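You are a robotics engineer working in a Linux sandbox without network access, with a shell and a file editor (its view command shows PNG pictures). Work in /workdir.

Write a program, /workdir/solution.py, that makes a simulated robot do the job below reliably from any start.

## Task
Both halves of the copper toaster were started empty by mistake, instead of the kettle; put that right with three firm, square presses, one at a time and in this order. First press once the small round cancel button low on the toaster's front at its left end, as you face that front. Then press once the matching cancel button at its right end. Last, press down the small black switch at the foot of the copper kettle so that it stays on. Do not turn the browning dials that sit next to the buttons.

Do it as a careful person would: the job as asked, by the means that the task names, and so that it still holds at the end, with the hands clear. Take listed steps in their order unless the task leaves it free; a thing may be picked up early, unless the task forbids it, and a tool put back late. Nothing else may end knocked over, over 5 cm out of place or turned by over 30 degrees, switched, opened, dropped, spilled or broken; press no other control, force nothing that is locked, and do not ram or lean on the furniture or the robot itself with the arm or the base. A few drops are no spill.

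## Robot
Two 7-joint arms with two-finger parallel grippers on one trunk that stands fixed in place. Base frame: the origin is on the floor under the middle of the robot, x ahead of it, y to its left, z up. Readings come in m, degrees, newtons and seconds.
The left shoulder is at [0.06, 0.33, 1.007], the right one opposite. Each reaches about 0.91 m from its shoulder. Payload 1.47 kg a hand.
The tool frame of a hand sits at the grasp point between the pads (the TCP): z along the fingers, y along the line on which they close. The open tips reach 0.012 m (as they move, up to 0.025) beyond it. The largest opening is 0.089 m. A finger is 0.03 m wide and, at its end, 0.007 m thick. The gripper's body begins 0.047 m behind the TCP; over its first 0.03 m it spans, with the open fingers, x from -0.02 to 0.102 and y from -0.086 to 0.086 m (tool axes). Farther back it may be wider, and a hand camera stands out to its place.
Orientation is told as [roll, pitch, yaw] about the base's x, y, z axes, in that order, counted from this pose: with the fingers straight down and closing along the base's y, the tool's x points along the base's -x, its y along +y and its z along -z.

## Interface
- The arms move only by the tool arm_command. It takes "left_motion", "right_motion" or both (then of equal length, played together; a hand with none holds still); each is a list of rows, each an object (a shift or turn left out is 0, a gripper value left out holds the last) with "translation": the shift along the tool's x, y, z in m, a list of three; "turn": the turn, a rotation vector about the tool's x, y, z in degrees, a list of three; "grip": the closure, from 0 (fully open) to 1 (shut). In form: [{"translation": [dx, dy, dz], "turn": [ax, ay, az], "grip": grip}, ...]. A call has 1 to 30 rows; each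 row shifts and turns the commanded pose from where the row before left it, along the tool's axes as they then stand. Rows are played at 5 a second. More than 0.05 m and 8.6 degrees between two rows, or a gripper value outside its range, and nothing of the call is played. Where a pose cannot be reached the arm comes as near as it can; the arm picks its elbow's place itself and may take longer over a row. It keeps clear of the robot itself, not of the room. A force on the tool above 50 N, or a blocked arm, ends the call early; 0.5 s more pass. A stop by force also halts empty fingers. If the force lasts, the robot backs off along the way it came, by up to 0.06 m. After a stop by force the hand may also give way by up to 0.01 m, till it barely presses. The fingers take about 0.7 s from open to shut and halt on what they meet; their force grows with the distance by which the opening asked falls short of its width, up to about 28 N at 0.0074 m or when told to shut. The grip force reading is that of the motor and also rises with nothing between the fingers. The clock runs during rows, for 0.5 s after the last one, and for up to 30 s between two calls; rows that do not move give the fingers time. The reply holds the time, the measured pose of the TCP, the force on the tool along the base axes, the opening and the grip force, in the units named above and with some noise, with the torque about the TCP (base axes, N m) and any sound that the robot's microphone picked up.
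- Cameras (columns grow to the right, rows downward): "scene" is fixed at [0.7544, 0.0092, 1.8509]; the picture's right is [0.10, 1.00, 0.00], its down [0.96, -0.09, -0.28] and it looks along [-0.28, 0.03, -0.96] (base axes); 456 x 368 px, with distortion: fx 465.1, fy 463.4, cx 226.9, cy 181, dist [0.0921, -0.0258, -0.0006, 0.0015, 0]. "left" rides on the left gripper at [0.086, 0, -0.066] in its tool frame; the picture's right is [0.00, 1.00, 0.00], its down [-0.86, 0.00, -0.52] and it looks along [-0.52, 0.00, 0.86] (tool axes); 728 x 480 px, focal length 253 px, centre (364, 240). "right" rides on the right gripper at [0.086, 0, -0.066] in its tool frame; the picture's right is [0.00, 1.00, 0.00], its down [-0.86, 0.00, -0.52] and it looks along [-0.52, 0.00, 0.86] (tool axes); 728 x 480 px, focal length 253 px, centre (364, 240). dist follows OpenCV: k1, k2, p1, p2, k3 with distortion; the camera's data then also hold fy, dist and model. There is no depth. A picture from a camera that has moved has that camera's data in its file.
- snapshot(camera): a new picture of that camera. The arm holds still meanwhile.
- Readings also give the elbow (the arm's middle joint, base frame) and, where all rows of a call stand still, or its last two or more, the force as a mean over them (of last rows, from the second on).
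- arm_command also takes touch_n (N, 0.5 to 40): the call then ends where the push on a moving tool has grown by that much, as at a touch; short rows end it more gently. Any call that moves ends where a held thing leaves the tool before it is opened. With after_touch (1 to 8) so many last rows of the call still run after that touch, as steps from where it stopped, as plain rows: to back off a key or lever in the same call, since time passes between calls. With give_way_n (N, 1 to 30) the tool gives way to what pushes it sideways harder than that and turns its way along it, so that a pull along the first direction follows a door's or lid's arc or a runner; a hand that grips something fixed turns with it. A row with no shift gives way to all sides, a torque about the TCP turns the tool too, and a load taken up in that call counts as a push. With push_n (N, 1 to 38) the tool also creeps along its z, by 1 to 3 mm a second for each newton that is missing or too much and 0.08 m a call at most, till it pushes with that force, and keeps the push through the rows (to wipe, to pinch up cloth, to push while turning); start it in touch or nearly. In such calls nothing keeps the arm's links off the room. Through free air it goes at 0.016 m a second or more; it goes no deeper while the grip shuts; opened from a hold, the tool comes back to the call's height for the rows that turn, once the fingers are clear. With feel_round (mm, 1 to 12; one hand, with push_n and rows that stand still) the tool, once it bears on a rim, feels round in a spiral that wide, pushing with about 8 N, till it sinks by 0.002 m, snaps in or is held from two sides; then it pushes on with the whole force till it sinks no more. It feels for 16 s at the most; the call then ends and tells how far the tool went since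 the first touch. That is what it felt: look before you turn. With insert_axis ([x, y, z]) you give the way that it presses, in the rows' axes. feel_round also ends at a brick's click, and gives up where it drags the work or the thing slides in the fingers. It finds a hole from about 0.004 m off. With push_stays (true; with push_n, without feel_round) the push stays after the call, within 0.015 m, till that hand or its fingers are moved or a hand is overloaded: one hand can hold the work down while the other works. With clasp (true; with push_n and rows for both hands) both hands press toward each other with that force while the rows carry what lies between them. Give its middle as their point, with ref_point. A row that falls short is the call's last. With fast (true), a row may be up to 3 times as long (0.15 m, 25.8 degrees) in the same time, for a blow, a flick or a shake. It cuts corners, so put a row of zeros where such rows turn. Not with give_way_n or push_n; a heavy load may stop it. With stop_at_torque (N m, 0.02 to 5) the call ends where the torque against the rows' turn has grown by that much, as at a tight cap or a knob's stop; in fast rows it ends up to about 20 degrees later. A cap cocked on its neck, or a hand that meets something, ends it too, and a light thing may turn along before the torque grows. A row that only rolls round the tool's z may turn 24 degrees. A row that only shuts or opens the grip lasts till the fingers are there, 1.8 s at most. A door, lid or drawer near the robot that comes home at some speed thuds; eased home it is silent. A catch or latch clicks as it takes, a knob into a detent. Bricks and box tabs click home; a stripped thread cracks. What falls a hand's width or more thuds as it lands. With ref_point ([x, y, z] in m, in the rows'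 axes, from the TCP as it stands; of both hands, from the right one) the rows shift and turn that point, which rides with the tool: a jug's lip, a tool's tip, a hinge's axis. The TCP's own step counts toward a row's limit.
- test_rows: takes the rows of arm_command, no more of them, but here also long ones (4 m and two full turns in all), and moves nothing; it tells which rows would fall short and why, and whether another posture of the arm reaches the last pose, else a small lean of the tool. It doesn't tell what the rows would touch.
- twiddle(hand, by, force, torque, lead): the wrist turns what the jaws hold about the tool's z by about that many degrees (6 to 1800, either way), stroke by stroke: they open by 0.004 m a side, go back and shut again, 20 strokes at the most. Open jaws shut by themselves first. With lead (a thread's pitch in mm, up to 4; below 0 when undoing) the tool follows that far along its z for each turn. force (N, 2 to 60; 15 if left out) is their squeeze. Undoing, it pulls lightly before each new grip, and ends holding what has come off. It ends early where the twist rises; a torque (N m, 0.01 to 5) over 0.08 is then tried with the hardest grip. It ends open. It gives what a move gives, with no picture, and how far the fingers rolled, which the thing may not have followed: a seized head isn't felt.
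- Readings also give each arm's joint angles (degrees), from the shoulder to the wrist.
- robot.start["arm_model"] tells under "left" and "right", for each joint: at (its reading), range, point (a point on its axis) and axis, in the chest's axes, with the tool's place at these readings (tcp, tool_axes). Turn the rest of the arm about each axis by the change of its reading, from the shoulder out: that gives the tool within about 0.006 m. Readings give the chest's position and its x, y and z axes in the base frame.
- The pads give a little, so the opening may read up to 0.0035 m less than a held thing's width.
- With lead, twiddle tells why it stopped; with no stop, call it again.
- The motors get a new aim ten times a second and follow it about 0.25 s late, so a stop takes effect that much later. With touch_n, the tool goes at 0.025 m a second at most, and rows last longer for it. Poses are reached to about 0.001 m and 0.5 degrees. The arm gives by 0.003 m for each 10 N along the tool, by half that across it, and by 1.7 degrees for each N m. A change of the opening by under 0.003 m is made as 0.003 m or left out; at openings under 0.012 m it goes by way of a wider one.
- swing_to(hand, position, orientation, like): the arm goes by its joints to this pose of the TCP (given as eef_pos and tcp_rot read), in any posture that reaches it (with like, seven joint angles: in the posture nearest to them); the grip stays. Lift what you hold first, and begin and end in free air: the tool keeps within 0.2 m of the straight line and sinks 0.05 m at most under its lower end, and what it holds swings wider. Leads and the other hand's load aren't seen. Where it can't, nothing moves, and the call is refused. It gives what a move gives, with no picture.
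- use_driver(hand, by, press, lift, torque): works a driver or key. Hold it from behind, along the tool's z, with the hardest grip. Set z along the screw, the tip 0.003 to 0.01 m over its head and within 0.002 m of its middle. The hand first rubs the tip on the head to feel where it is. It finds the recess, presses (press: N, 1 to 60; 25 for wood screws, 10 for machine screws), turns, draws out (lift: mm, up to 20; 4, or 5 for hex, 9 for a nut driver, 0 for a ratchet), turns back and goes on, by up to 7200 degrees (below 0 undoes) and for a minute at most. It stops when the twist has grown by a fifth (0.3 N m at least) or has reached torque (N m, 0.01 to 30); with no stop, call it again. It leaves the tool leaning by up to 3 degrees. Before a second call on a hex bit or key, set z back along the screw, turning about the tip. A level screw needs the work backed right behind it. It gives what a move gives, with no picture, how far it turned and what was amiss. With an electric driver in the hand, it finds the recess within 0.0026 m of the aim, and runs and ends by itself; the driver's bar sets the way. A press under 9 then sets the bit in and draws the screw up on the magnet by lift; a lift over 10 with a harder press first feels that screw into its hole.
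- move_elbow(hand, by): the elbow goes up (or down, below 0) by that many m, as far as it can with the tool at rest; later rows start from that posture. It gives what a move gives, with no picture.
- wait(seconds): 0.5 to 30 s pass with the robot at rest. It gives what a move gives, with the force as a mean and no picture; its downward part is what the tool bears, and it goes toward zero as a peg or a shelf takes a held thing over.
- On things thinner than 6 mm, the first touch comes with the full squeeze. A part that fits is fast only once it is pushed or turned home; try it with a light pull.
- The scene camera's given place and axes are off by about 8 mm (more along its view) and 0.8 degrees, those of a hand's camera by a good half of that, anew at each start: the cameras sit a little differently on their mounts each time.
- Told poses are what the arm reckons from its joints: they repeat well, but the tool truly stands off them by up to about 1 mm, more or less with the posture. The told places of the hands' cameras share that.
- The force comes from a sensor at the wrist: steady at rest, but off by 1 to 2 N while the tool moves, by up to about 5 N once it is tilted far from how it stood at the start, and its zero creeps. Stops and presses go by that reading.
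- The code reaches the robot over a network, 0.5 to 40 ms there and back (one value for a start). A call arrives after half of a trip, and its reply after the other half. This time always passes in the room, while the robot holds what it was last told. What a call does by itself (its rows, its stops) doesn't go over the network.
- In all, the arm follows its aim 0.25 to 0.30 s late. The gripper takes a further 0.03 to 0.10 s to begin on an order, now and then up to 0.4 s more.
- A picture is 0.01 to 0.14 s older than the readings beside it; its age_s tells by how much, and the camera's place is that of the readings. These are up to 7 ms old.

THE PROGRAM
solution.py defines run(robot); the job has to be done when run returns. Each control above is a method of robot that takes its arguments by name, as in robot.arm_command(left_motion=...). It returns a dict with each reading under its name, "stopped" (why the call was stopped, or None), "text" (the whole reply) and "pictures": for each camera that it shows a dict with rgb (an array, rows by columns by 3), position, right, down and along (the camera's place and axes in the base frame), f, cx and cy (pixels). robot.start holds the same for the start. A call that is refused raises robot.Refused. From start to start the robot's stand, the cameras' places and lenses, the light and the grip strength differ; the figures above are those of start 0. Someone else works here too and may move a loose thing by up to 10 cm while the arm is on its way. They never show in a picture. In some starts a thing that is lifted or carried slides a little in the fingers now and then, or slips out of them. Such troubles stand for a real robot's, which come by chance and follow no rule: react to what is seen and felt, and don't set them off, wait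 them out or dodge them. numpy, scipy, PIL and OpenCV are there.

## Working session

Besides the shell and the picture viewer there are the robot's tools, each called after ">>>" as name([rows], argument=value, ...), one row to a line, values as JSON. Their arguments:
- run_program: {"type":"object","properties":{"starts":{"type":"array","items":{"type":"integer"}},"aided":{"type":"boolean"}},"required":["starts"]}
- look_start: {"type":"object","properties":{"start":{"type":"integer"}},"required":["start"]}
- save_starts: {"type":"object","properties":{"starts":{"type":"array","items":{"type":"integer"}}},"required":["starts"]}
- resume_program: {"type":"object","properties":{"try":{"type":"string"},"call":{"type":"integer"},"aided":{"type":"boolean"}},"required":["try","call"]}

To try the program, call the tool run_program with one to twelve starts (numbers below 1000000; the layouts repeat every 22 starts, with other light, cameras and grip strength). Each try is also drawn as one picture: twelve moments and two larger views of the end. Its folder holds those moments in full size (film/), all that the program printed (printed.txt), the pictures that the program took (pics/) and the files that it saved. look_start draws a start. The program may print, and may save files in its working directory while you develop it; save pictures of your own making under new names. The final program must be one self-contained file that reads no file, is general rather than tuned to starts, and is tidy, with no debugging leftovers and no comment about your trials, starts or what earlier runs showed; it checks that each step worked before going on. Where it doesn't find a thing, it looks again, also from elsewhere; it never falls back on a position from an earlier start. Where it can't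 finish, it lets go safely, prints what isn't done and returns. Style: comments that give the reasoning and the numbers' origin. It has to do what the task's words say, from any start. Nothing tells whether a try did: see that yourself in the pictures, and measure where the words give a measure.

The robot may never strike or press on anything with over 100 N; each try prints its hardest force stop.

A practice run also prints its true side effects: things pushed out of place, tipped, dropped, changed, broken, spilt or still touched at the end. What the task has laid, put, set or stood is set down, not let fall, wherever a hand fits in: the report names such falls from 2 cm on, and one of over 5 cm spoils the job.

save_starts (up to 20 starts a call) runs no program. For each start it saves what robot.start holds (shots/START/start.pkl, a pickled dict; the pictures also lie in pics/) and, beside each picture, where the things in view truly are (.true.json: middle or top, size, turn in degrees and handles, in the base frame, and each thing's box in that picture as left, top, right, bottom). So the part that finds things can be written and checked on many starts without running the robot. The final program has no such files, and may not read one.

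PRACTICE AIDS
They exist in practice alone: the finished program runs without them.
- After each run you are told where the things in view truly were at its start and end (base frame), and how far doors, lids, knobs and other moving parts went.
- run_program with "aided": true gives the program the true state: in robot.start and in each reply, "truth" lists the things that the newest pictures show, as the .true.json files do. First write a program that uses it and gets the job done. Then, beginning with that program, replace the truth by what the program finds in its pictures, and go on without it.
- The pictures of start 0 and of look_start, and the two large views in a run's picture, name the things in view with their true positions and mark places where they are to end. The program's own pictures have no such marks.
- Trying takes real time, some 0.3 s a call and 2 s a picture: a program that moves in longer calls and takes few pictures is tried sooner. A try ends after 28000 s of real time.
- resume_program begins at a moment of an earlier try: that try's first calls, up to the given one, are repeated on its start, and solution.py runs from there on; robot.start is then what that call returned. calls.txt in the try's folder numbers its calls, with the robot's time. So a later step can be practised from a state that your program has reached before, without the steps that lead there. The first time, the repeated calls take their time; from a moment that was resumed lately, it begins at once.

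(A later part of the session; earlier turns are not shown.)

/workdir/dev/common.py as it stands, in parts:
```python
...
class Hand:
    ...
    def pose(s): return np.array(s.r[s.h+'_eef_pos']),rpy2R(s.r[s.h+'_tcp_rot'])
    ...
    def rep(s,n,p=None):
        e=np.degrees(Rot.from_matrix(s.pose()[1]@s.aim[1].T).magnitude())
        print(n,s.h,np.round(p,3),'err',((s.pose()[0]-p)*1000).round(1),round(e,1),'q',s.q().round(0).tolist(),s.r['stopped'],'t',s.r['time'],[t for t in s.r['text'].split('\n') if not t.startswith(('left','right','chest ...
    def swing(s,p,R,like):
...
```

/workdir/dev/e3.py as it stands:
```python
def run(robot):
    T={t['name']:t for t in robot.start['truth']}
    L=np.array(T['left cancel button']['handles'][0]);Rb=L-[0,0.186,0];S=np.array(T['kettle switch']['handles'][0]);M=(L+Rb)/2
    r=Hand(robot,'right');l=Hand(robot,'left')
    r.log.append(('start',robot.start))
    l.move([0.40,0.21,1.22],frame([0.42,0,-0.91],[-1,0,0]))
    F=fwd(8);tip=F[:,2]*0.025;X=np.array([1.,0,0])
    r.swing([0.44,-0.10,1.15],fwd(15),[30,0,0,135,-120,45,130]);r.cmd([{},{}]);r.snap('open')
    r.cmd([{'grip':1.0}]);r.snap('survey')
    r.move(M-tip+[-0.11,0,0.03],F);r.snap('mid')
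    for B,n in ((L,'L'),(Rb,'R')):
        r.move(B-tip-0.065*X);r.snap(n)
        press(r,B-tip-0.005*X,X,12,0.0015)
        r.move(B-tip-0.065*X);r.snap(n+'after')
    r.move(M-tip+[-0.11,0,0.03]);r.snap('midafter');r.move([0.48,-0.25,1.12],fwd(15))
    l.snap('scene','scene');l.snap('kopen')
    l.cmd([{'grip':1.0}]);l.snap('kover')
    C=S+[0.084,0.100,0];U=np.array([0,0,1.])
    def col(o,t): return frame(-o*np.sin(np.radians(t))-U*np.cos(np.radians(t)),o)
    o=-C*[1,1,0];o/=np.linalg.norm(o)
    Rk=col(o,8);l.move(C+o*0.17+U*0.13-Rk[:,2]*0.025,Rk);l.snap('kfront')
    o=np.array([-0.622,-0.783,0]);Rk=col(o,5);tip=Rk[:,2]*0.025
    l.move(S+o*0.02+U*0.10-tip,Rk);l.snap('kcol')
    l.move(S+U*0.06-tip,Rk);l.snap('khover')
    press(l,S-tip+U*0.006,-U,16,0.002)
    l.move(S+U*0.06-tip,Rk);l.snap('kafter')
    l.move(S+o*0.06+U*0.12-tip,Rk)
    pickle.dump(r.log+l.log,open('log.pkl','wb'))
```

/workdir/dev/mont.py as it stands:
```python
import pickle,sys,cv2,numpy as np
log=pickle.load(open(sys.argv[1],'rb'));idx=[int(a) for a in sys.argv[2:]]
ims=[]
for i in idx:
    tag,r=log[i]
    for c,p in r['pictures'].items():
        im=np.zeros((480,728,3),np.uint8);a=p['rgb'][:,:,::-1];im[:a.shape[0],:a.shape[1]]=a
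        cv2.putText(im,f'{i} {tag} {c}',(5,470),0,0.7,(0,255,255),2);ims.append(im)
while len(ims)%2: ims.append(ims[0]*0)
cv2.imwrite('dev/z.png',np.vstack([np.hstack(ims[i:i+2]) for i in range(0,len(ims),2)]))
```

>>> run_program(starts=[0,1], aided=true)

```text
start 0: the program ran to its end; ended at 65 s after 60 calls; force stops 0; side effects: none; picture: runs/005_start0/film.png
truly, at the start (base frame, m): left cancel button middle [0.761, 0.058, 0.965], slid to -0.0 (shut 0.0, open 0.003); right cancel button middle [0.761, -0.128, 0.965], slid to -0.0 (shut 0.0, open 0.003); kettle switch middle [0.674, 0.154, 0.949], turned to 0.0 degrees (shut 0.0, open 14.0); kettle lid middle [0.752, 0.25, 1.088], turned to -0.0 degrees (shut 0.0, open 105.0); right browning dial middle [0.757, -0.085, 0.965], turned to 100.0 degrees (shut 0.0, open 250.0); left browning dial middle [0.757, 0.015, 0.965], turned to 100.0 degrees (shut 0.0, open 250.0); kettle middle [0.746, 0.256, 1.063], turned -50.0 degrees
truly, at the end (base frame, m): left cancel button middle [0.761, 0.058, 0.965], slid to -0.0 (shut 0.0, open 0.003); right cancel button middle [0.761, -0.128, 0.965], slid to -0.0 (shut 0.0, open 0.003); kettle switch middle [0.675, 0.155, 0.939], turned to 14.0 degrees (shut 0.0, open 14.0); kettle lid middle [0.752, 0.25, 1.088], turned to -0.0 degrees (shut 0.0, open 105.0); kettle middle [0.746, 0.256, 1.063], turned -50.0 degrees; left browning dial middle [0.757, 0.015, 0.965], turned to 100.0 degrees (shut 0.0, open 250.0); left toaster lever middle [0.852, 0.03, 1.029], slid to -0.0 (shut 0.0, open 0.068); right browning dial middle [0.757, -0.085, 0.965], turned to 100.0 degrees (shut 0.0, open 250.0); kettle base middle [0.755, 0.25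, 0.921], turned 8.0 degrees; right toaster lever middle [0.852, -0.1, 1.029], slid to -0.0 (shut 0.0, open 0.068); toaster middle [0.895, -0.035, 1.007], turned -90.0 degrees; kettle cord middle [1.03, 0.286, 1.018]; toaster cord middle [1.067, 0.18, 1.033]
truly, parts that move: left cancel button slides from 0 (shut) to 3 (open) mm: -0 at the start, -0 to 3 on the way, -0 at the end; right cancel button slides from 0 (shut) to 3 (open) mm: -0 at the start, -0 to 3 on the way, -0 at the end; kettle switch turns from 0 (shut) to 14 (open) degrees: 0 at the start, 0 to 14 on the way, 14 at the end; kettle lid turns from 0 (shut) to 105 (open) degrees: -0 at the start, -0 to -0 on the way, -0 at the end; right browning dial turns from 0 (shut) to 250 (open) degrees: 100 at the start, 100 to 100 on the way, 100 at the end; left browning dial turns from 0 (shut) to 250 (open) degrees: 100 at the start, 100 to 100 on the way, 100 at the end; right toaster lever slides from 0 (shut) to 68 (open) mm: 67.3 at the start, -0 to 67.5 on the way, -0 at the end; left toaster lever slides from 0 (shut) to 68 (open) mm: 67.3 at the start, -0 to 67.5 on the way, -0 at the end
move left [0.4  0.21 1.22] err [-0.4 -0.1 -0.2] 0.1 q [62.0, -39.0, -19.0, 113.0, -29.0, 86.0, -138.0] None t 2.0 []
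swing right [ 0.44 -0.1   1.15] err [-0.1 -0.3 -0.4] 0.2 q [41.0, -37.0, 4.0, 147.0, -87.0, 42.0, 103.0] None t 7.6 []
move right [ 0.623 -0.035  0.998] err [-0.2 -0.1  0. ] 0.2 q [35.0, 13.0, 2.0, 122.0, -127.0, 50.0, 145.0] None t 12.7 []
move right [0.668 0.058 0.968] err [0.1 0.  0.2] 0.2 q [40.0, 31.0, 3.0, 101.0, -121.0, 52.0, 139.0] None t 14.5 []
move right [0.728 0.058 0.968] err [ 0.9 -0.6 -0.3] 0.2 q [36.0, 39.0, 2.0, 88.0, -121.0, 46.0, 135.0] None t 17.9 []
PRESS 2.1:-0.2 3.3:0.1 5.2:0.8 6.4:1.0pop, click 7.7:1.8 8.3:3.3 8.5:7.0
move right [0.668 0.058 0.968] err [ 0.4 -0.4 -0.6] 0.2 q [39.0, 31.0, 4.0, 101.0, -121.0, 52.0, 139.0] None t 24.7 []
move right [ 0.668 -0.128  0.968] err [ 0.5 -0.4 -0.3] 0.2 q [27.0, 15.0, -2.0, 123.0, -144.0, 45.0, 157.0] None t 27.1 []
move right [ 0.728 -0.128  0.968] err [ 1.2 -0.7 -0.4] 0.2 q [26.0, 24.0, -5.0, 110.0, -146.0, 40.0, 158.0] None t 30.4 []
PRESS 3.0:0.2 4.3:0.0 5.4:0.8 7.0:2.2pop, click 7.9:3.1 8.3:4.8 8.4:7.8
move right [ 0.668 -0.128  0.968] err [ 1.2 -0.7 -0.4] 0.2 q [28.0, 15.0, -4.0, 123.0, -144.0, 45.0, 158.0] None t 37.1 []
move right [ 0.623 -0.035  0.998] err [ 1.1 -0.6 -0.2] 0.2 q [35.0, 13.0, 2.0, 122.0, -127.0, 50.0, 145.0] None t 38.9 []
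move right [ 0.48 -0.25  1.12] err [ 1.  -0.7 -0.2] 0.3 q [18.0, -43.0, -11.0, 153.0, -117.0, 13.0, 114.0] None t 41.8 []
move left [0.59  0.195 1.108] err [ 0.4  0.5 -0.7] 0.1 q [55.0, 12.0, -45.0, 85.0, 4.0, 80.0, -151.0] None t 45.8 []
move left [0.657 0.133 1.078] err [-0.2  0.2  0.5] 0.3 q [42.0, 40.0, -44.0, 50.0, 23.0, 95.0, -120.0] None t 48.0 []
move left [0.67  0.148 1.038] err [-0.7  0.3 -0. ] 0.3 q [43.0, 40.0, -44.0, 59.0, 22.0, 88.0, -122.0] None t 49.3 []
move left [0.67  0.148 0.984] err [ 0.2  0.5 -0.1] 0.3 q [47.0, 40.0, -45.0, 70.0, 23.0, 78.0, -124.0] None t 52.5 []
PRESS 2.5:0.3 4.5:-0.2 6.4:0.0 7.4:1.9 9.0:2.6 11.7:0.0click 14.1:0.1 16.2:0.2 16.6:2.6 16.9:4.4 17.2:6.8
move left [0.67  0.148 1.038] err [-0.3  0.4 -0.5] 0.1 q [43.0, 40.0, -46.0, 59.0, 23.0, 88.0, -123.0] None t 63.6 []
move left [0.632 0.101 1.098] err [-0.6  0.4 -0.3] 0.2 q [46.0, 38.0, -44.0, 50.0, 21.0, 98.0, -116.0] None t 65.2 []

start 1: the program ran to its end; ended at 63 s after 59 calls; force stops 0; side effects: none; picture: runs/005_start1/film.png
truly, at the start (base frame, m): left cancel button middle [0.711, 0.108, 0.965], slid to -0.0 (shut 0.0, open 0.003); right cancel button middle [0.711, -0.078, 0.965], slid to -0.0 (shut 0.0, open 0.003); kettle switch middle [0.624, 0.204, 0.949], turned to 0.0 degrees (shut 0.0, open 14.0)
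truly, at the end (base frame, m): left cancel button middle [0.711, 0.108, 0.965], slid to -0.0 (shut 0.0, open 0.003); right cancel button middle [0.711, -0.078, 0.965], slid to -0.0 (shut 0.0, open 0.003); kettle switch middle [0.625, 0.205, 0.939], turned to 14.0 degrees (shut 0.0, open 14.0); kettle lid middle [0.702, 0.3, 1.088], turned to -0.0 degrees (shut 0.0, open 105.0); kettle middle [0.696, 0.306, 1.063], turned -50.0 degrees; left browning dial middle [0.707, 0.065, 0.965], turned to 100.0 degrees (shut 0.0, open 250.0); left toaster lever middle [0.802, 0.08, 1.029], slid to -0.0 (shut 0.0, open 0.068); right browning dial middle [0.707, -0.035, 0.965], turned to 100.0 degrees (shut 0.0, open 250.0); kettle base middle [0.705, 0.3, 0.921], turned 8.0 degrees; right toaster lever middle [0.802, -0.05, 1.029], slid to -0.0 (shut 0.0, open 0.068); toaster middle [0.845, 0.015, 1.007], turned -90.0 degrees; kettle cord middle [0.98, 0.336, 1.018]; toaster cord middle [1.017, 0.23, 1.033]
truly, parts that move: left cancel button slides from 0 (shut) to 3 (open) mm: -0 at the start, -0 to 3 on the way, -0 at the end; right cancel button slides from 0 (shut) to 3 (open) mm: -0 at the start, -0 to 3 on the way, -0 at the end; kettle switch turns from 0 (shut) to 14 (open) degrees: 0 at the start, 0 to 14 on the way, 14 at the end; kettle lid turns from 0 (shut) to 105 (open) degrees: -0 at the start, -0 to -0 on the way, -0 at the end; left browning dial turns from 0 (shut) to 250 (open) degrees: 100 at the start, 100 to 100 on the way, 100 at the end; right browning dial turns from 0 (shut) to 250 (open) degrees: 100 at the start, 100 to 100 on the way, 100 at the end; right toaster lever slides from 0 (shut) to 68 (open) mm: 67.3 at the start, -0 to 67.5 on the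 way, -0 at the end; left toaster lever slides from 0 (shut) to 68 (open) mm: 67.3 at the start, -0 to 67.5 on the way, -0 at the end
move left [0.4  0.21 1.22] err [ 0.1 -0.4 -0.6] 0.2 q [42.0, -36.0, -9.0, 114.0, -19.0, 80.0, -147.0] None t 2.2 []
swing right [ 0.44 -0.1   1.15] err [-0.2  0.  -0.5] 0.3 q [42.0, -37.0, 4.0, 147.0, -87.0, 42.0, 102.0] None t 7.6 []
move right [0.573 0.015 0.998] err [-0.1  0.   0.2] 0.2 q [39.0, 12.0, 9.0, 124.0, -119.0, 57.0, 141.0] None t 12.5 []
move right [0.618 0.108 0.968] err [-0.  -0.4 -0.5] 0.2 q [42.0, 32.0, 11.0, 102.0, -116.0, 60.0, 135.0] None t 14.3 []
move right [0.678 0.108 0.968] err [ 1.   0.  -0.4] 0.2 q [38.0, 39.0, 9.0, 90.0, -118.0, 54.0, 132.0] None t 17.7 []
PRESS 2.4:-0.1 4.0:-0.5 4.9:0.6 6.3:1.7pop, click 7.5:2.5 8.0:3.8 8.0:6.9
move right [0.618 0.108 0.968] err [0.6 0.1 0. ] 0.2 q [43.0, 32.0, 9.0, 101.0, -115.0, 59.0, 135.0] None t 24.4 []
move right [ 0.618 -0.078  0.968] err [ 0.7 -0.6 -0.5] 0.2 q [32.0, 12.0, 2.0, 129.0, -135.0, 51.0, 152.0] None t 26.7 []
move right [ 0.678 -0.078  0.968] err [ 1.2 -0.5  0. ] 0.2 q [28.0, 20.0, 1.0, 117.0, -138.0, 46.0, 152.0] None t 30.1 []
PRESS 2.6:0.0 4.3:0.1 5.3:1.6 6.8:2.7pop, click 7.6:3.8 8.2:7.0
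move right [ 0.618 -0.078  0.968] err [ 1.  -0.6 -0.2] 0.2 q [31.0, 12.0, 3.0, 128.0, -135.0, 51.0, 152.0] None t 36.0 []
move right [0.573 0.015 0.998] err [ 1.  -0.1  0.1] 0.2 q [38.0, 12.0, 10.0, 124.0, -119.0, 57.0, 141.0] None t 37.8 []
move right [ 0.48 -0.25  1.12] err [ 1.  -0.6  0.4] 0.3 q [21.0, -44.0, -12.0, 153.0, -116.0, 15.0, 111.0] None t 41.0 []
move left [0.545 0.232 1.108] err [ 0.4 -0.2 -0.1] 0.1 q [36.0, -2.0, -22.0, 98.0, -6.0, 78.0, -142.0] None t 44.7 []
move left [0.607 0.183 1.078] err [ 0.6 -0.3 -0.2] 0.1 q [35.0, 18.0, -22.0, 78.0, 2.0, 83.0, -115.0] None t 46.7 []
move left [0.62  0.198 1.038] err [-0.2 -0.5  0.2] 0.2 q [33.0, 19.0, -22.0, 83.0, 3.0, 77.0, -117.0] None t 48.1 []
move left [0.62  0.198 0.984] err [-0.1 -0.6 -0. ] 0.2 q [33.0, 19.0, -21.0, 91.0, 3.0, 68.0, -117.0] None t 51.2 []
PRESS 1.9:0.2 4.0:0.1 6.1:0.0 7.3:1.6 8.2:3.6 11.8:1.6 14.1:-0.1click 16.0:-0.1 16.4:2.7 17.0:4.5 17.3:6.2
move left [0.62  0.198 1.038] err [ 0.1 -0.1  0.2] 0.2 q [34.0, 19.0, -23.0, 83.0, 3.0, 77.0, -117.0] None t 61.0 []
move left [0.582 0.151 1.098] err [ 0.4 -0.4 -0.1] 0.2 q [38.0, 15.0, -21.0, 78.0, 1.0, 86.0, -111.0] None t 62.5 []
```

```bash
cd /workdir; python3 -c "
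import pickle;print([(i,t) for i,(t,r) in enumerate(pickle.load(open('runs/005_start1/log.pkl','rb')))])"; python3 dev/mont.py runs/005_start1/log.pkl 1 10 11 12 13 14
```

```text
[(0, 'start'), (1, 'open'), (2, 'survey'), (3, 'mid'), (4, 'L'), (5, 'Lafter'), (6, 'R'), (7, 'Rafter'), (8, 'midafter'), (9, 'scene'), (10, 'kopen'), (11, 'kover'), (12, 'kfront'), (13, 'kcol'), (14, 'khover'), (15, 'kafter')]
```

View /workdir/dev/z.png

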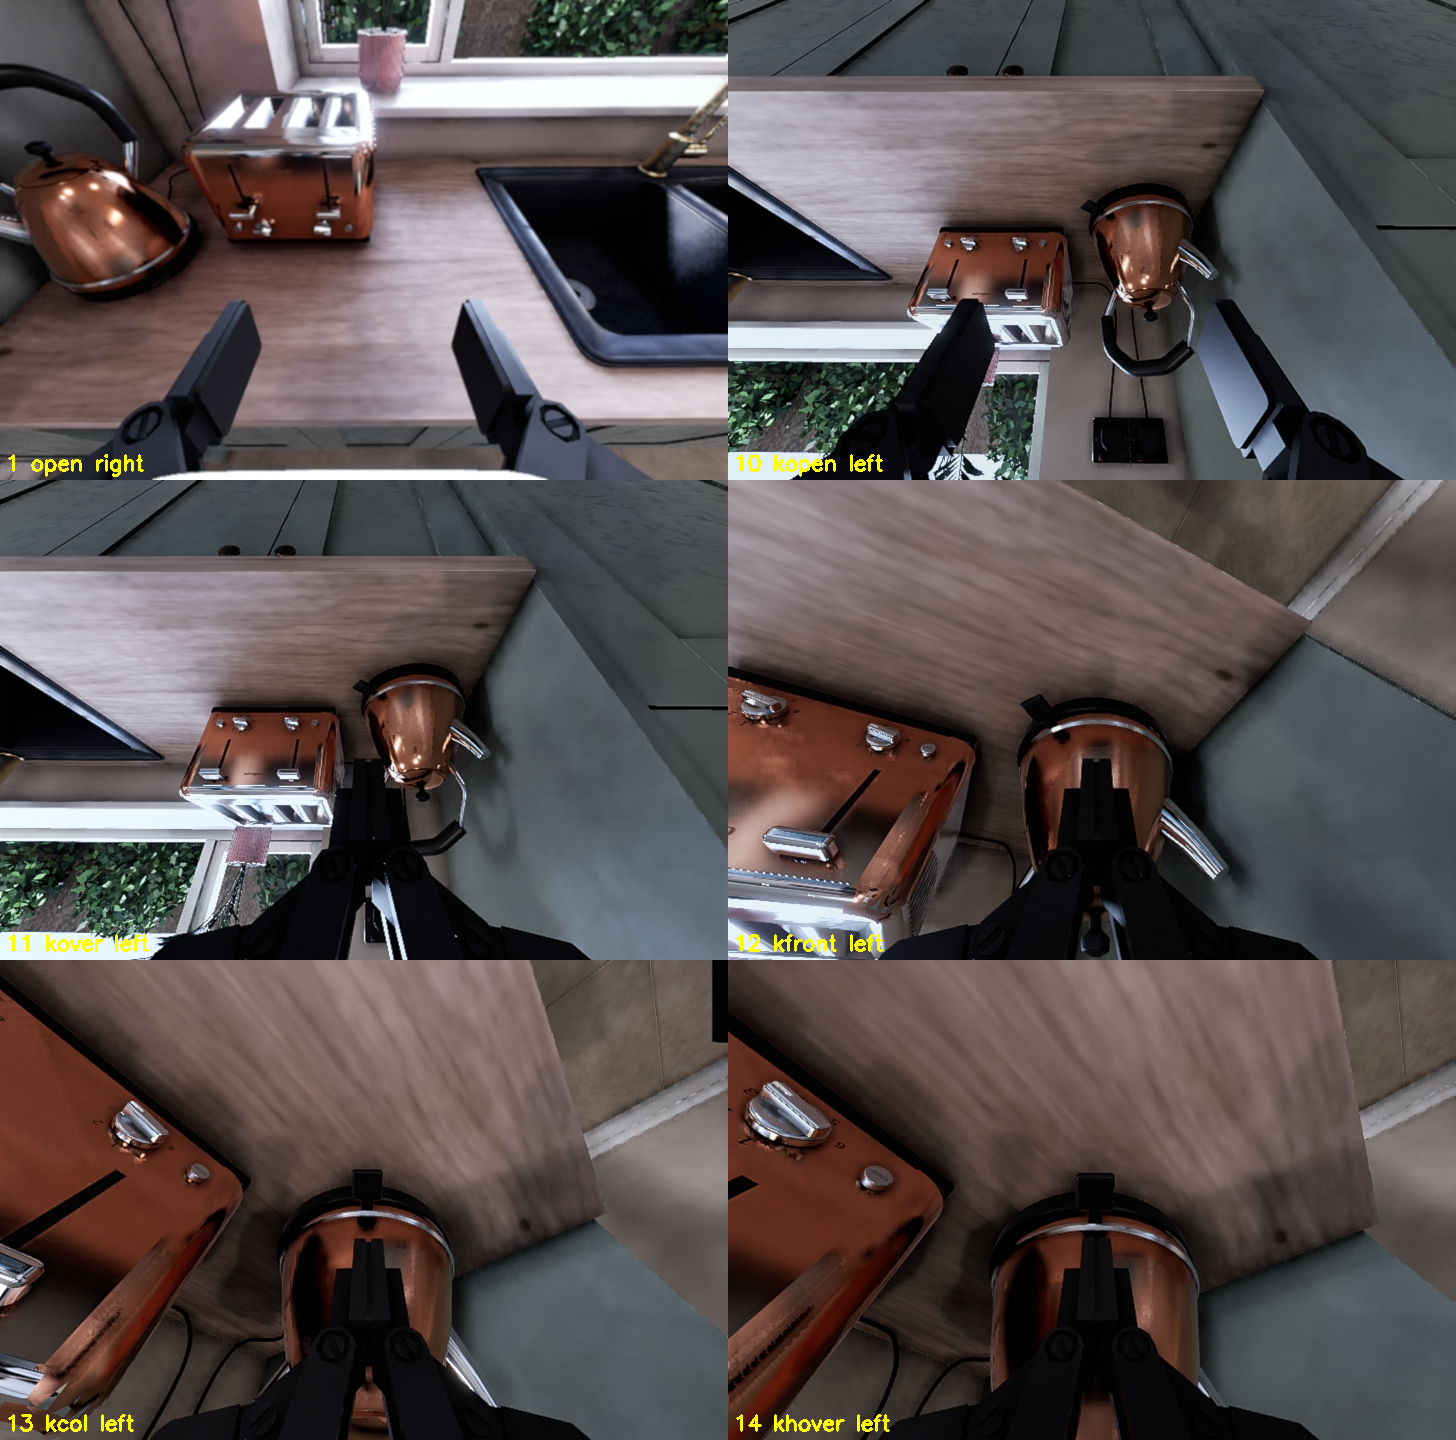

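```bash
cd /workdir; sed -i 's/r.swing(\[0.44,-0.10,1.15\],fwd(15)/r.swing([0.45,-0.06,1.10],fwd(10)/' dev/e3.py
python3 - <<'E'
s=open('dev/common.py').read()
s=s.replace("        print(n,s.h,np.round","        if s.r['stopped'] or np.abs(s.pose()[0]-p).max()>0.003: print(n,s.h,np.round")
open('dev/common.py','w').write(s)
E
cat dev/kin.py dev/common.py dev/e3.py > solution.py
```

```text
(no output)
```

>>> run_program(starts=[2,3,4,5,6,7,9,10], aided=true)

```text
start 2: the program ran to its end; ended at 65 s after 59 calls; force stops 0; side effects: none; picture: runs/006_start2/film.png
truly, at the start (base frame, m): left cancel button middle [0.711, 0.058, 0.965], slid to -0.0 (shut 0.0, open 0.003); right cancel button middle [0.711, -0.128, 0.965], slid to -0.0 (shut 0.0, open 0.003); kettle switch middle [0.624, 0.154, 0.949], turned to 0.0 degrees (shut 0.0, open 14.0); right browning dial middle [0.707, -0.085, 0.965], turned to 100.0 degrees (shut 0.0, open 250.0); left browning dial middle [0.707, 0.015, 0.965], turned to 100.0 degrees (shut 0.0, open 250.0); kettle lid middle [0.702, 0.25, 1.088], turned to -0.0 degrees (shut 0.0, open 105.0)
truly, at the end (base frame, m): left cancel button middle [0.711, 0.058, 0.965], slid to -0.0 (shut 0.0, open 0.003); right cancel button middle [0.711, -0.128, 0.965], slid to -0.0 (shut 0.0, open 0.003); kettle switch middle [0.625, 0.154, 0.939], turned to 14.0 degrees (shut 0.0, open 14.0); kettle lid middle [0.702, 0.25, 1.088], turned to -0.0 degrees (shut 0.0, open 105.0); kettle middle [0.696, 0.256, 1.063], turned -50.0 degrees; left browning dial middle [0.707, 0.015, 0.965], turned to 100.0 degrees (shut 0.0, open 250.0); left toaster lever middle [0.802, 0.03, 1.029], slid to -0.0 (shut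 0.0, open 0.068); right browning dial middle [0.707, -0.085, 0.965], turned to 100.0 degrees (shut 0.0, open 250.0); kettle base middle [0.705, 0.25, 0.921], turned 8.0 degrees; right toaster lever middle [0.802, -0.1, 1.029], slid to -0.0 (shut 0.0, open 0.068); toaster middle [0.845, -0.035, 1.007], turned -90.0 degrees; kettle cord middle [0.98, 0.286, 1.018]; toaster cord middle [1.017, 0.18, 1.033]
truly, parts that move: left cancel button slides from 0 (shut) to 3 (open) mm: -0 at the start, -0 to 3 on the way, -0 at the end; right cancel button slides from 0 (shut) to 3 (open) mm: -0 at the start, -0 to 3 on the way, -0 at the end; kettle switch turns from 0 (shut) to 14 (open) degrees: 0 at the start, 0 to 14 on the way, 14 at the end; right browning dial turns from 0 (shut) to 250 (open) degrees: 100 at the start, 100 to 100 on the way, 100 at the end; left browning dial turns from 0 (shut) to 250 (open) degrees: 100 at the start, 100 to 100 on the way, 100 at the end; kettle lid turns from 0 (shut) to 105 (open) degrees: -0 at the start, -0 to -0 on the way, -0 at the end; right toaster lever slides from 0 (shut) to 68 (open) mm: 67.3 at the start, -0 to 67.5 on the way, -0 at the end; left toaster lever slides from 0 (shut) to 68 (open) mm: 67.3 at the start, -0 to 67.5 on the way, -0 at the end
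PRESS 2.2:0.1 3.7:0.1 5.7:0.8 6.1:1.8pop, click 7.0:1.9 7.9:2.9 8.2:8.2
PRESS 3.0:-0.1 4.2:0.0 5.4:1.4 6.8:2.7pop, click 8.0:3.6 8.3:6.3
PRESS 2.2:-0.2 4.3:0.0 5.6:0.0 7.0:1.7 8.5:2.6 11.5:1.4 14.3:0.0click 15.9:0.5 16.2:2.9 16.3:4.6 16.6:7.3

start 3: the program ran to its end; ended at 66 s after 60 calls; force stops 0; side effects: none; picture: runs/006_start3/film.png
truly, at the start (base frame, m): left cancel button middle [0.761, 0.058, 0.965], slid to -0.0 (shut 0.0, open 0.003); right cancel button middle [0.761, -0.128, 0.965], slid to -0.0 (shut 0.0, open 0.003); kettle switch middle [0.674, 0.154, 0.949], turned to 0.0 degrees (shut 0.0, open 14.0)
truly, at the end (base frame, m): left cancel button middle [0.761, 0.058, 0.965], slid to -0.0 (shut 0.0, open 0.003); right cancel button middle [0.761, -0.128, 0.965], slid to -0.0 (shut 0.0, open 0.003); kettle switch middle [0.675, 0.154, 0.939], turned to 14.0 degrees (shut 0.0, open 14.0); kettle lid middle [0.752, 0.25, 1.088], turned to -0.0 degrees (shut 0.0, open 105.0); kettle middle [0.746, 0.256, 1.063], turned -50.0 degrees; left browning dial middle [0.757, 0.015, 0.965], turned to 100.0 degrees (shut 0.0, open 250.0); left toaster lever middle [0.852, 0.03, 1.029], slid to -0.0 (shut 0.0, open 0.068); right browning dial middle [0.757, -0.085, 0.965], turned to 100.0 degrees (shut 0.0, open 250.0); kettle base middle [0.755, 0.25, 0.921], turned 8.0 degrees; right toaster lever middle [0.852, -0.1, 1.029], slid to -0.0 (shut 0.0, open 0.068); toaster middle [0.895, -0.035, 1.007], turned -90.0 degrees; kettle cord middle [1.03, 0.286, 1.018]; toaster cord middle [1.067, 0.18, 1.033]
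truly, parts that move: left cancel button slides from 0 (shut) to 3 (open) mm: -0 at the start, -0 to 3 on the way, -0 at the end; right cancel button slides from 0 (shut) to 3 (open) mm: -0 at the start, -0 to 3 on the way, -0 at the end; kettle switch turns from 0 (shut) to 14 (open) degrees: 0 at the start, 0 to 14 on the way, 14 at the end; kettle lid turns from 0 (shut) to 105 (open) degrees: -0 at the start, -0 to -0 on the way, -0 at the end; right browning dial turns from 0 (shut) to 250 (open) degrees: 100 at the start, 100 to 100 on the way, 100 at the end; left browning dial turns from 0 (shut) to 250 (open) degrees: 100 at the start, 100 to 100 on the way, 100 at the end; right toaster lever slides from 0 (shut) to 68 (open) mm: 67.3 at the start, -0 to 67.5 on the way, -0 at the end; left toaster lever slides from 0 (shut) to 68 (open) mm: 67.3 at the start, -0 to 67.5 on the way, -0 at the end
PRESS 1.7:0.2 4.0:0.2 5.0:0.5 5.9:1.4 7.3:2.5pop, click 8.2:3.5 8.4:7.8
PRESS 2.5:-0.2 4.1:-0.2 5.0:0.4 6.7:1.4pop, click 7.7:2.2 8.1:5.2 8.2:7.7
PRESS 1.9:-0.1 4.0:0.0 6.2:-0.1 7.3:1.1 8.0:2.9 9.5:3.8 12.7:2.5 16.4:0.0click 16.9:2.0 17.2:4.8 17.5:7.3

start 4: the program ran to its end; ended at 64 s after 60 calls; force stops 0; side effects: none; picture: runs/006_start4/film.png
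truly, at the start (base frame, m): left cancel button middle [0.711, 0.108, 0.965], slid to -0.0 (shut 0.0, open 0.003); right cancel button middle [0.711, -0.078, 0.965], slid to -0.0 (shut 0.0, open 0.003); kettle switch middle [0.624, 0.204, 0.949], turned to 0.0 degrees (shut 0.0, open 14.0); kettle lid middle [0.702, 0.3, 1.088], turned to -0.0 degrees (shut 0.0, open 105.0); kettle middle [0.696, 0.306, 1.063], turned -50.0 degrees
truly, at the end (base frame, m): left cancel button middle [0.711, 0.108, 0.965], slid to -0.0 (shut 0.0, open 0.003); right cancel button middle [0.711, -0.078, 0.965], slid to -0.0 (shut 0.0, open 0.003); kettle switch middle [0.625, 0.205, 0.939], turned to 14.0 degrees (shut 0.0, open 14.0); kettle lid middle [0.702, 0.3, 1.088], turned to -0.0 degrees (shut 0.0, open 105.0); left browning dial middle [0.707, 0.065, 0.965], turned to 100.0 degrees (shut 0.0, open 250.0); kettle middle [0.696, 0.306, 1.063], turned -50.0 degrees; left toaster lever middle [0.802, 0.08, 1.029], slid to -0.0 (shut 0.0, open 0.068); right browning dial middle [0.707, -0.035, 0.965], turned to 100.0 degrees (shut 0.0, open 250.0); kettle base middle [0.705, 0.3, 0.921], turned 8.0 degrees; right toaster lever middle [0.802, -0.05, 1.029], slid to -0.0 (shut 0.0, open 0.068); toaster middle [0.845, 0.015, 1.007], turned -90.0 degrees; kettle cord middle [0.98, 0.336, 1.018]; toaster cord middle [1.017, 0.23, 1.033]
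truly, parts that move: left cancel button slides from 0 (shut) to 3 (open) mm: -0 at the start, -0 to 3 on the way, -0 at the end; right cancel button slides from 0 (shut) to 3 (open) mm: -0 at the start, -0 to 3 on the way, -0 at the end; kettle switch turns from 0 (shut) to 14 (open) degrees: 0 at the start, 0 to 14 on the way, 14 at the end; kettle lid turns from 0 (shut) to 105 (open) degrees: -0 at the start, -0 to -0 on the way, -0 at the end; left browning dial turns from 0 (shut) to 250 (open) degrees: 100 at the start, 100 to 100 on the way, 100 at the end; right browning dial turns from 0 (shut) to 250 (open) degrees: 100 at the start, 100 to 100 on the way, 100 at the end; right toaster lever slides from 0 (shut) to 68 (open) mm: 67.3 at the start, -0 to 67.5 on the way, -0 at the end; left toaster lever slides from 0 (shut) to 68 (open) mm: 67.3 at the start, -0 to 67.4 on the way, -0 at the end
PRESS 2.1:-0.2 3.7:-0.1 4.9:0.4 6.2:1.9pop 7.2:2.9click 8.3:4.2 8.4:8.3
PRESS 2.9:-0.1 4.4:-0.1 5.1:0.8 6.1:1.7pop, click 7.9:3.5 8.1:4.4 8.3:9.1
PRESS 2.1:0.1 4.1:-0.2 6.1:0.0 7.2:1.9 7.9:4.7 8.9:5.2 14.9:0.1click 16.1:0.4 17.1:2.8 17.4:4.8 17.6:7.0

start 5: the program ran to its end; ended at 63 s after 60 calls; force stops 0; side effects: none; picture: runs/006_start5/film.png
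truly, at the start (base frame, m): left cancel button middle [0.711, 0.058, 0.965], slid to -0.0 (shut 0.0, open 0.003); right cancel button middle [0.711, -0.128, 0.965], slid to -0.0 (shut 0.0, open 0.003); kettle switch middle [0.624, 0.154, 0.949], turned to 0.0 degrees (shut 0.0, open 14.0); kettle lid middle [0.702, 0.25, 1.088], turned to -0.0 degrees (shut 0.0, open 105.0); right browning dial middle [0.707, -0.085, 0.965], turned to 100.0 degrees (shut 0.0, open 250.0); kettle middle [0.696, 0.256, 1.063], turned -50.0 degrees; left browning dial middle [0.707, 0.015, 0.965], turned to 100.0 degrees (shut 0.0, open 250.0)
truly, at the end (base frame, m): left cancel button middle [0.711, 0.058, 0.965], slid to -0.0 (shut 0.0, open 0.003); right cancel button middle [0.711, -0.128, 0.965], slid to -0.0 (shut 0.0, open 0.003); kettle switch middle [0.625, 0.154, 0.939], turned to 14.0 degrees (shut 0.0, open 14.0); kettle lid middle [0.702, 0.25, 1.088], turned to -0.0 degrees (shut 0.0, open 105.0); kettle middle [0.696, 0.256, 1.063], turned -50.0 degrees; left browning dial middle [0.707, 0.015, 0.965], turned to 100.0 degrees (shut 0.0, open 250.0); left toaster lever middle [0.802, 0.03, 1.029], slid to -0.0 (shut 0.0, open 0.068); right browning dial middle [0.707, -0.085, 0.965], turned to 100.0 degrees (shut 0.0, open 250.0); kettle base middle [0.705, 0.25, 0.921], turned 8.0 degrees; right toaster lever middle [0.802, -0.1, 1.029], slid to -0.0 (shut 0.0, open 0.068); toaster middle [0.845, -0.035, 1.007], turned -90.0 degrees; kettle cord middle [0.98, 0.286, 1.018]; toaster cord middle [1.017, 0.18, 1.033]
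truly, parts that move: left cancel button slides from 0 (shut) to 3 (open) mm: -0 at the start, -0 to 3 on the way, -0 at the end; right cancel button slides from 0 (shut) to 3 (open) mm: -0 at the start, -0 to 3 on the way, -0 at the end; kettle switch turns from 0 (shut) to 14 (open) degrees: 0 at the start, 0 to 14 on the way, 14 at the end; kettle lid turns from 0 (shut) to 105 (open) degrees: -0 at the start, -0 to -0 on the way, -0 at the end; right browning dial turns from 0 (shut) to 250 (open) degrees: 100 at the start, 100 to 100 on the way, 100 at the end; left browning dial turns from 0 (shut) to 250 (open) degrees: 100 at the start, 100 to 100 on the way, 100 at the end; right toaster lever slides from 0 (shut) to 68 (open) mm: 67.3 at the start, -0 to 67.5 on the way, -0 at the end; left toaster lever slides from 0 (shut) to 68 (open) mm: 67.3 at the start, -0 to 67.5 on the way, -0 at the end
PRESS 2.2:-0.1 4.4:0.0 4.9:0.4 6.8:1.9pop, click 7.7:3.2 8.2:4.4 8.3:6.9
PRESS 3.3:-0.3 4.6:0.0 5.1:0.7 6.4:2.0pop, click 8.0:2.6 8.2:5.1 8.3:9.2
PRESS 2.3:0.0 3.5:0.1 5.8:0.0 6.9:1.7 8.3:3.6 11.1:1.5 14.0:0.1click 15.8:0.2 16.2:2.5 16.3:5.6 16.6:7.3

start 6: the program ran to its end; ended at 65 s after 60 calls; force stops 0; side effects: none; picture: runs/006_start6/film.png
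truly, at the start (base frame, m): left cancel button middle [0.761, 0.058, 0.965], slid to -0.0 (shut 0.0, open 0.003); right cancel button middle [0.761, -0.128, 0.965], slid to -0.0 (shut 0.0, open 0.003); kettle switch middle [0.674, 0.154, 0.949], turned to 0.0 degrees (shut 0.0, open 14.0); kettle lid middle [0.752, 0.25, 1.088], turned to -0.0 degrees (shut 0.0, open 105.0)
truly, at the end (base frame, m): left cancel button middle [0.761, 0.058, 0.965], slid to -0.0 (shut 0.0, open 0.003); right cancel button middle [0.761, -0.128, 0.965], slid to -0.0 (shut 0.0, open 0.003); kettle switch middle [0.675, 0.155, 0.939], turned to 14.0 degrees (shut 0.0, open 14.0); kettle lid middle [0.752, 0.25, 1.088], turned to -0.0 degrees (shut 0.0, open 105.0); kettle middle [0.746, 0.256, 1.063], turned -50.0 degrees; left browning dial middle [0.757, 0.015, 0.965], turned to 100.0 degrees (shut 0.0, open 250.0); left toaster lever middle [0.852, 0.03, 1.029], slid to -0.0 (shut 0.0, open 0.068); right browning dial middle [0.757, -0.085, 0.965], turned to 100.0 degrees (shut 0.0, open 250.0); kettle base middle [0.755, 0.25, 0.921], turned 8.0 degrees; right toaster lever middle [0.852, -0.1, 1.029], slid to -0.0 (shut 0.0, open 0.068); toaster middle [0.895, -0.035, 1.007], turned -90.0 degrees; kettle cord middle [1.03, 0.286, 1.018]; toaster cord middle [1.067, 0.18, 1.033]
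truly, parts that move: left cancel button slides from 0 (shut) to 3 (open) mm: -0 at the start, -0 to 3 on the way, -0 at the end; right cancel button slides from 0 (shut) to 3 (open) mm: -0 at the start, -0 to 3 on the way, -0 at the end; kettle switch turns from 0 (shut) to 14 (open) degrees: 0 at the start, 0 to 14 on the way, 14 at the end; kettle lid turns from 0 (shut) to 105 (open) degrees: -0 at the start, -0 to -0 on the way, -0 at the end; right browning dial turns from 0 (shut) to 250 (open) degrees: 100 at the start, 100 to 100 on the way, 100 at the end; left browning dial turns from 0 (shut) to 250 (open) degrees: 100 at the start, 100 to 100 on the way, 100 at the end; right toaster lever slides from 0 (shut) to 68 (open) mm: 67.3 at the start, -0 to 67.5 on the way, -0 at the end; left toaster lever slides from 0 (shut) to 68 (open) mm: 67.3 at the start, -0 to 67.5 on the way, -0 at the end
PRESS 1.6:0.0 4.1:0.1 4.9:0.7 6.2:1.8pop, click 7.6:2.5 8.1:4.4 7.8:7.6
PRESS 2.7:-0.3 4.2:-0.4 5.3:0.6 6.7:1.6pop, click 7.7:2.4 7.8:5.0 8.0:10.0
PRESS 2.3:0.0 4.4:0.0 6.5:0.4 7.3:2.3 7.9:4.8 10.4:3.1 14.7:0.4click 16.1:0.7 16.5:3.0 16.8:6.0 17.1:8.4

start 7: the program ran to its end; ended at 67 s after 60 calls; force stops 0; side effects: none; picture: runs/006_start7/film.png
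truly, at the start (base frame, m): left cancel button middle [0.711, 0.108, 0.965], slid to -0.0 (shut 0.0, open 0.003); right cancel button middle [0.711, -0.078, 0.965], slid to -0.0 (shut 0.0, open 0.003); kettle switch middle [0.624, 0.204, 0.949], turned to 0.0 degrees (shut 0.0, open 14.0); kettle lid middle [0.702, 0.3, 1.088], turned to -0.0 degrees (shut 0.0, open 105.0); kettle middle [0.696, 0.306, 1.063], turned -50.0 degrees
truly, at the end (base frame, m): left cancel button middle [0.711, 0.108, 0.965], slid to -0.0 (shut 0.0, open 0.003); right cancel button middle [0.711, -0.078, 0.965], slid to -0.0 (shut 0.0, open 0.003); kettle switch middle [0.625, 0.205, 0.939], turned to 14.0 degrees (shut 0.0, open 14.0); kettle lid middle [0.702, 0.3, 1.088], turned to -0.0 degrees (shut 0.0, open 105.0); kettle middle [0.696, 0.306, 1.063], turned -50.0 degrees; left browning dial middle [0.707, 0.065, 0.965], turned to 100.0 degrees (shut 0.0, open 250.0); left toaster lever middle [0.802, 0.08, 1.029], slid to -0.0 (shut 0.0, open 0.068); right browning dial middle [0.707, -0.035, 0.965], turned to 100.0 degrees (shut 0.0, open 250.0); kettle base middle [0.705, 0.3, 0.921], turned 8.0 degrees; right toaster lever middle [0.802, -0.05, 1.029], slid to -0.0 (shut 0.0, open 0.068); toaster middle [0.845, 0.015, 1.007], turned -90.0 degrees; kettle cord middle [0.98, 0.336, 1.018]; toaster cord middle [1.017, 0.23, 1.033]
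truly, parts that move: left cancel button slides from 0 (shut) to 3 (open) mm: -0 at the start, -0 to 3 on the way, -0 at the end; right cancel button slides from 0 (shut) to 3 (open) mm: -0 at the start, -0 to 3 on the way, -0 at the end; kettle switch turns from 0 (shut) to 14 (open) degrees: 0 at the start, 0 to 14 on the way, 14 at the end; kettle lid turns from 0 (shut) to 105 (open) degrees: -0 at the start, -0 to -0 on the way, -0 at the end; left browning dial turns from 0 (shut) to 250 (open) degrees: 100 at the start, 100 to 100 on the way, 100 at the end; right browning dial turns from 0 (shut) to 250 (open) degrees: 100 at the start, 100 to 100 on the way, 100 at the end; right toaster lever slides from 0 (shut) to 68 (open) mm: 67.3 at the start, -0 to 67.5 on the way, -0 at the end; left toaster lever slides from 0 (shut) to 68 (open) mm: 67.3 at the start, -0 to 67.4 on the way, -0 at the end
PRESS 1.9:-0.1 3.5:-0.2 5.0:0.0 6.7:1.6pop, click 7.6:1.8 8.4:5.2 8.4:7.3
PRESS 2.5:-0.1 5.0:-0.2 5.4:0.8 6.7:1.6pop, click 8.2:2.4 8.4:5.7 8.5:9.7
PRESS 1.0:0.1 4.2:0.0 5.6:-0.2 7.1:1.8 8.5:2.2 11.6:1.2 14.1:0.2click 15.8:0.2 16.2:2.7 16.4:3.7 16.7:6.5

start 9: the program ran to its end; ended at 65 s after 59 calls; force stops 0; side effects: none; picture: runs/006_start9/film.png
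truly, at the start (base frame, m): left cancel button middle [0.761, 0.058, 0.965], slid to -0.0 (shut 0.0, open 0.003); right cancel button middle [0.761, -0.128, 0.965], slid to -0.0 (shut 0.0, open 0.003); kettle switch middle [0.674, 0.154, 0.949], turned to 0.0 degrees (shut 0.0, open 14.0); kettle lid middle [0.752, 0.25, 1.088], turned to -0.0 degrees (shut 0.0, open 105.0)
truly, at the end (base frame, m): left cancel button middle [0.761, 0.058, 0.965], slid to -0.0 (shut 0.0, open 0.003); right cancel button middle [0.761, -0.128, 0.965], slid to -0.0 (shut 0.0, open 0.003); kettle switch middle [0.675, 0.155, 0.939], turned to 14.0 degrees (shut 0.0, open 14.0); kettle lid middle [0.752, 0.25, 1.088], turned to -0.0 degrees (shut 0.0, open 105.0); kettle middle [0.746, 0.256, 1.063], turned -50.0 degrees; left browning dial middle [0.757, 0.015, 0.965], turned to 100.0 degrees (shut 0.0, open 250.0); left toaster lever middle [0.852, 0.03, 1.029], slid to -0.0 (shut 0.0, open 0.068); right browning dial middle [0.757, -0.085, 0.965], turned to 100.0 degrees (shut 0.0, open 250.0); kettle base middle [0.755, 0.25, 0.921], turned 8.0 degrees; right toaster lever middle [0.852, -0.1, 1.029], slid to -0.0 (shut 0.0, open 0.068); toaster middle [0.895, -0.035, 1.007], turned -90.0 degrees; kettle cord middle [1.03, 0.286, 1.018]; toaster cord middle [1.067, 0.18, 1.033]
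truly, parts that move: left cancel button slides from 0 (shut) to 3 (open) mm: -0 at the start, -0 to 3 on the way, -0 at the end; right cancel button slides from 0 (shut) to 3 (open) mm: -0 at the start, -0 to 3 on the way, -0 at the end; kettle switch turns from 0 (shut) to 14 (open) degrees: 0 at the start, 0 to 14 on the way, 14 at the end; kettle lid turns from 0 (shut) to 105 (open) degrees: -0 at the start, -0 to -0 on the way, -0 at the end; right browning dial turns from 0 (shut) to 250 (open) degrees: 100 at the start, 100 to 100 on the way, 100 at the end; left browning dial turns from 0 (shut) to 250 (open) degrees: 100 at the start, 100 to 100 on the way, 100 at the end; right toaster lever slides from 0 (shut) to 68 (open) mm: 67.3 at the start, -0 to 67.5 on the way, -0 at the end; left toaster lever slides from 0 (shut) to 68 (open) mm: 67.3 at the start, -0 to 67.5 on the way, -0 at the end
PRESS 1.7:-0.1 3.4:-0.2 4.8:-0.3 5.7:1.2 6.9:2.3pop, click 8.2:3.6 8.3:7.7
PRESS 2.4:0.3 4.4:0.1 5.1:1.3 6.2:2.7pop, click 7.3:3.9 8.3:6.5
PRESS 2.5:0.2 4.7:-0.2 6.4:0.1 7.3:2.2 10.1:1.8 12.6:0.8 14.9:0.2click 16.1:1.2 16.4:3.2 16.7:5.4 17.1:8.2

start 10: the program ran to its end; ended at 64 s after 60 calls; force stops 0; side effects: none; picture: runs/006_start10/film.png
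truly, at the start (base frame, m): left cancel button middle [0.711, 0.108, 0.965], slid to -0.0 (shut 0.0, open 0.003); right cancel button middle [0.711, -0.078, 0.965], slid to -0.0 (shut 0.0, open 0.003); kettle switch middle [0.624, 0.204, 0.949], turned to 0.0 degrees (shut 0.0, open 14.0); kettle lid middle [0.702, 0.3, 1.088], turned to -0.0 degrees (shut 0.0, open 105.0); right browning dial middle [0.707, -0.035, 0.965], turned to 100.0 degrees (shut 0.0, open 250.0)
truly, at the end (base frame, m): left cancel button middle [0.711, 0.108, 0.965], slid to -0.0 (shut 0.0, open 0.003); right cancel button middle [0.711, -0.078, 0.965], slid to -0.0 (shut 0.0, open 0.003); kettle switch middle [0.625, 0.205, 0.939], turned to 14.0 degrees (shut 0.0, open 14.0); kettle lid middle [0.702, 0.3, 1.088], turned to -0.0 degrees (shut 0.0, open 105.0); kettle middle [0.696, 0.306, 1.063], turned -50.0 degrees; left browning dial middle [0.707, 0.065, 0.965], turned to 100.0 degrees (shut 0.0, open 250.0); left toaster lever middle [0.802, 0.08, 1.029], slid to -0.0 (shut 0.0, open 0.068); right browning dial middle [0.707, -0.035, 0.965], turned to 100.0 degrees (shut 0.0, open 250.0); kettle base middle [0.705, 0.3, 0.921], turned 8.0 degrees; right toaster lever middle [0.802, -0.05, 1.029], slid to -0.0 (shut 0.0, open 0.068); toaster middle [0.845, 0.015, 1.007], turned -90.0 degrees; kettle cord middle [0.98, 0.336, 1.018]; toaster cord middle [1.017, 0.23, 1.033]
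truly, parts that move: left cancel button slides from 0 (shut) to 3 (open) mm: -0 at the start, -0 to 3 on the way, -0 at the end; right cancel button slides from 0 (shut) to 3 (open) mm: -0 at the start, -0 to 3 on the way, -0 at the end; kettle switch turns from 0 (shut) to 14 (open) degrees: 0 at the start, 0 to 14 on the way, 14 at the end; kettle lid turns from 0 (shut) to 105 (open) degrees: -0 at the start, -0 to -0 on the way, -0 at the end; right browning dial turns from 0 (shut) to 250 (open) degrees: 100 at the start, 100 to 100 on the way, 100 at the end; left browning dial turns from 0 (shut) to 250 (open) degrees: 100 at the start, 100 to 100 on the way, 100 at the end; right toaster lever slides from 0 (shut) to 68 (open) mm: 67.3 at the start, -0 to 67.5 on the way, -0 at the end; left toaster lever slides from 0 (shut) to 68 (open) mm: 67.3 at the start, -0 to 67.5 on the way, -0 at the end
PRESS 2.1:0.4 3.9:-0.1 4.6:0.7 6.3:1.3pop, click 7.1:1.9 8.1:4.8 8.2:7.8
PRESS 2.7:0.0 4.5:-0.2 5.1:0.5 7.0:1.5pop, click 8.0:2.2 8.1:5.0 8.2:9.5
PRESS 1.4:-0.1 3.8:0.2 5.6:-0.3 7.2:0.7 8.0:3.1 9.0:3.7 13.9:-0.4click 15.4:-0.2 16.5:1.6 16.8:5.0 17.2:8.1
```

```bash
cd /workdir; cat > dev/data.py <<'E'
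import pickle,glob,re,numpy as np,cv2
def load(pat='runs/00[56]_start*'):
    out=[]
    for d in sorted(glob.glob(pat)):
        try: log=dict(pickle.load(open(d+'/log.pkl','rb')))
        except FileNotFoundError: continue
        T={t['name']:t for t in log['start']['truth']}
        L=np.array(T['left cancel button']['handles'][0])
        out.append(dict(name=d[5:],log=log,L=L,R=L-[0,.186,0],S=np.array(T['kettle switch']['handles'][0])))
    return out
def grid(ims,n,path='dev/z.png'):
    h=max(i.shape[0] for i in ims);w=max(i.shape[1] for i in ims)
    ims=[np.pad(i,((0,h-i.shape[0]),(0,w-i.shape[1]),(0,0))) for i in ims]
    while len(ims)%n: ims.append(ims[0]*0)
    cv2.imwrite(path,np.vstack([np.hstack(ims[i:i+n]) for i in range(0,len(ims),n)]))
E
cat > dev/f1.py <<'E'
import sys;sys.path.insert(0,'dev')
from data import *
D=load();ims=[]
for d in (D[0],D[3],D[6]):
    for tag,box in (('open',(200,260)),('open',(430,260)),('survey',(320,240)),('mid',(290,190))):
        if tag=='mid': a=d['log']['L']['pictures']['right']['rgb'][170:270,330:490]; a=cv2.resize(a,(480,300),interpolation=cv2.INTER_CUBIC)
        else: a=cv2.resize(d['log'][tag]['pictures']['right']['rgb'][box[1]:box[1]+100,box[0]:box[0]+100],None,fx=3,fy=3,interpolation=cv2.INTER_CUBIC)
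        ims.append((255*(a[:,:,::-1]/255.)**0.7).astype(np.uint8))
cv2.imwrite('dev/z.png',np.vstack([np.hstack(ims[i:i+4]) for i in range(0,12,4)]))
E
python3 dev/f1.py
```

```text
(no output)
```

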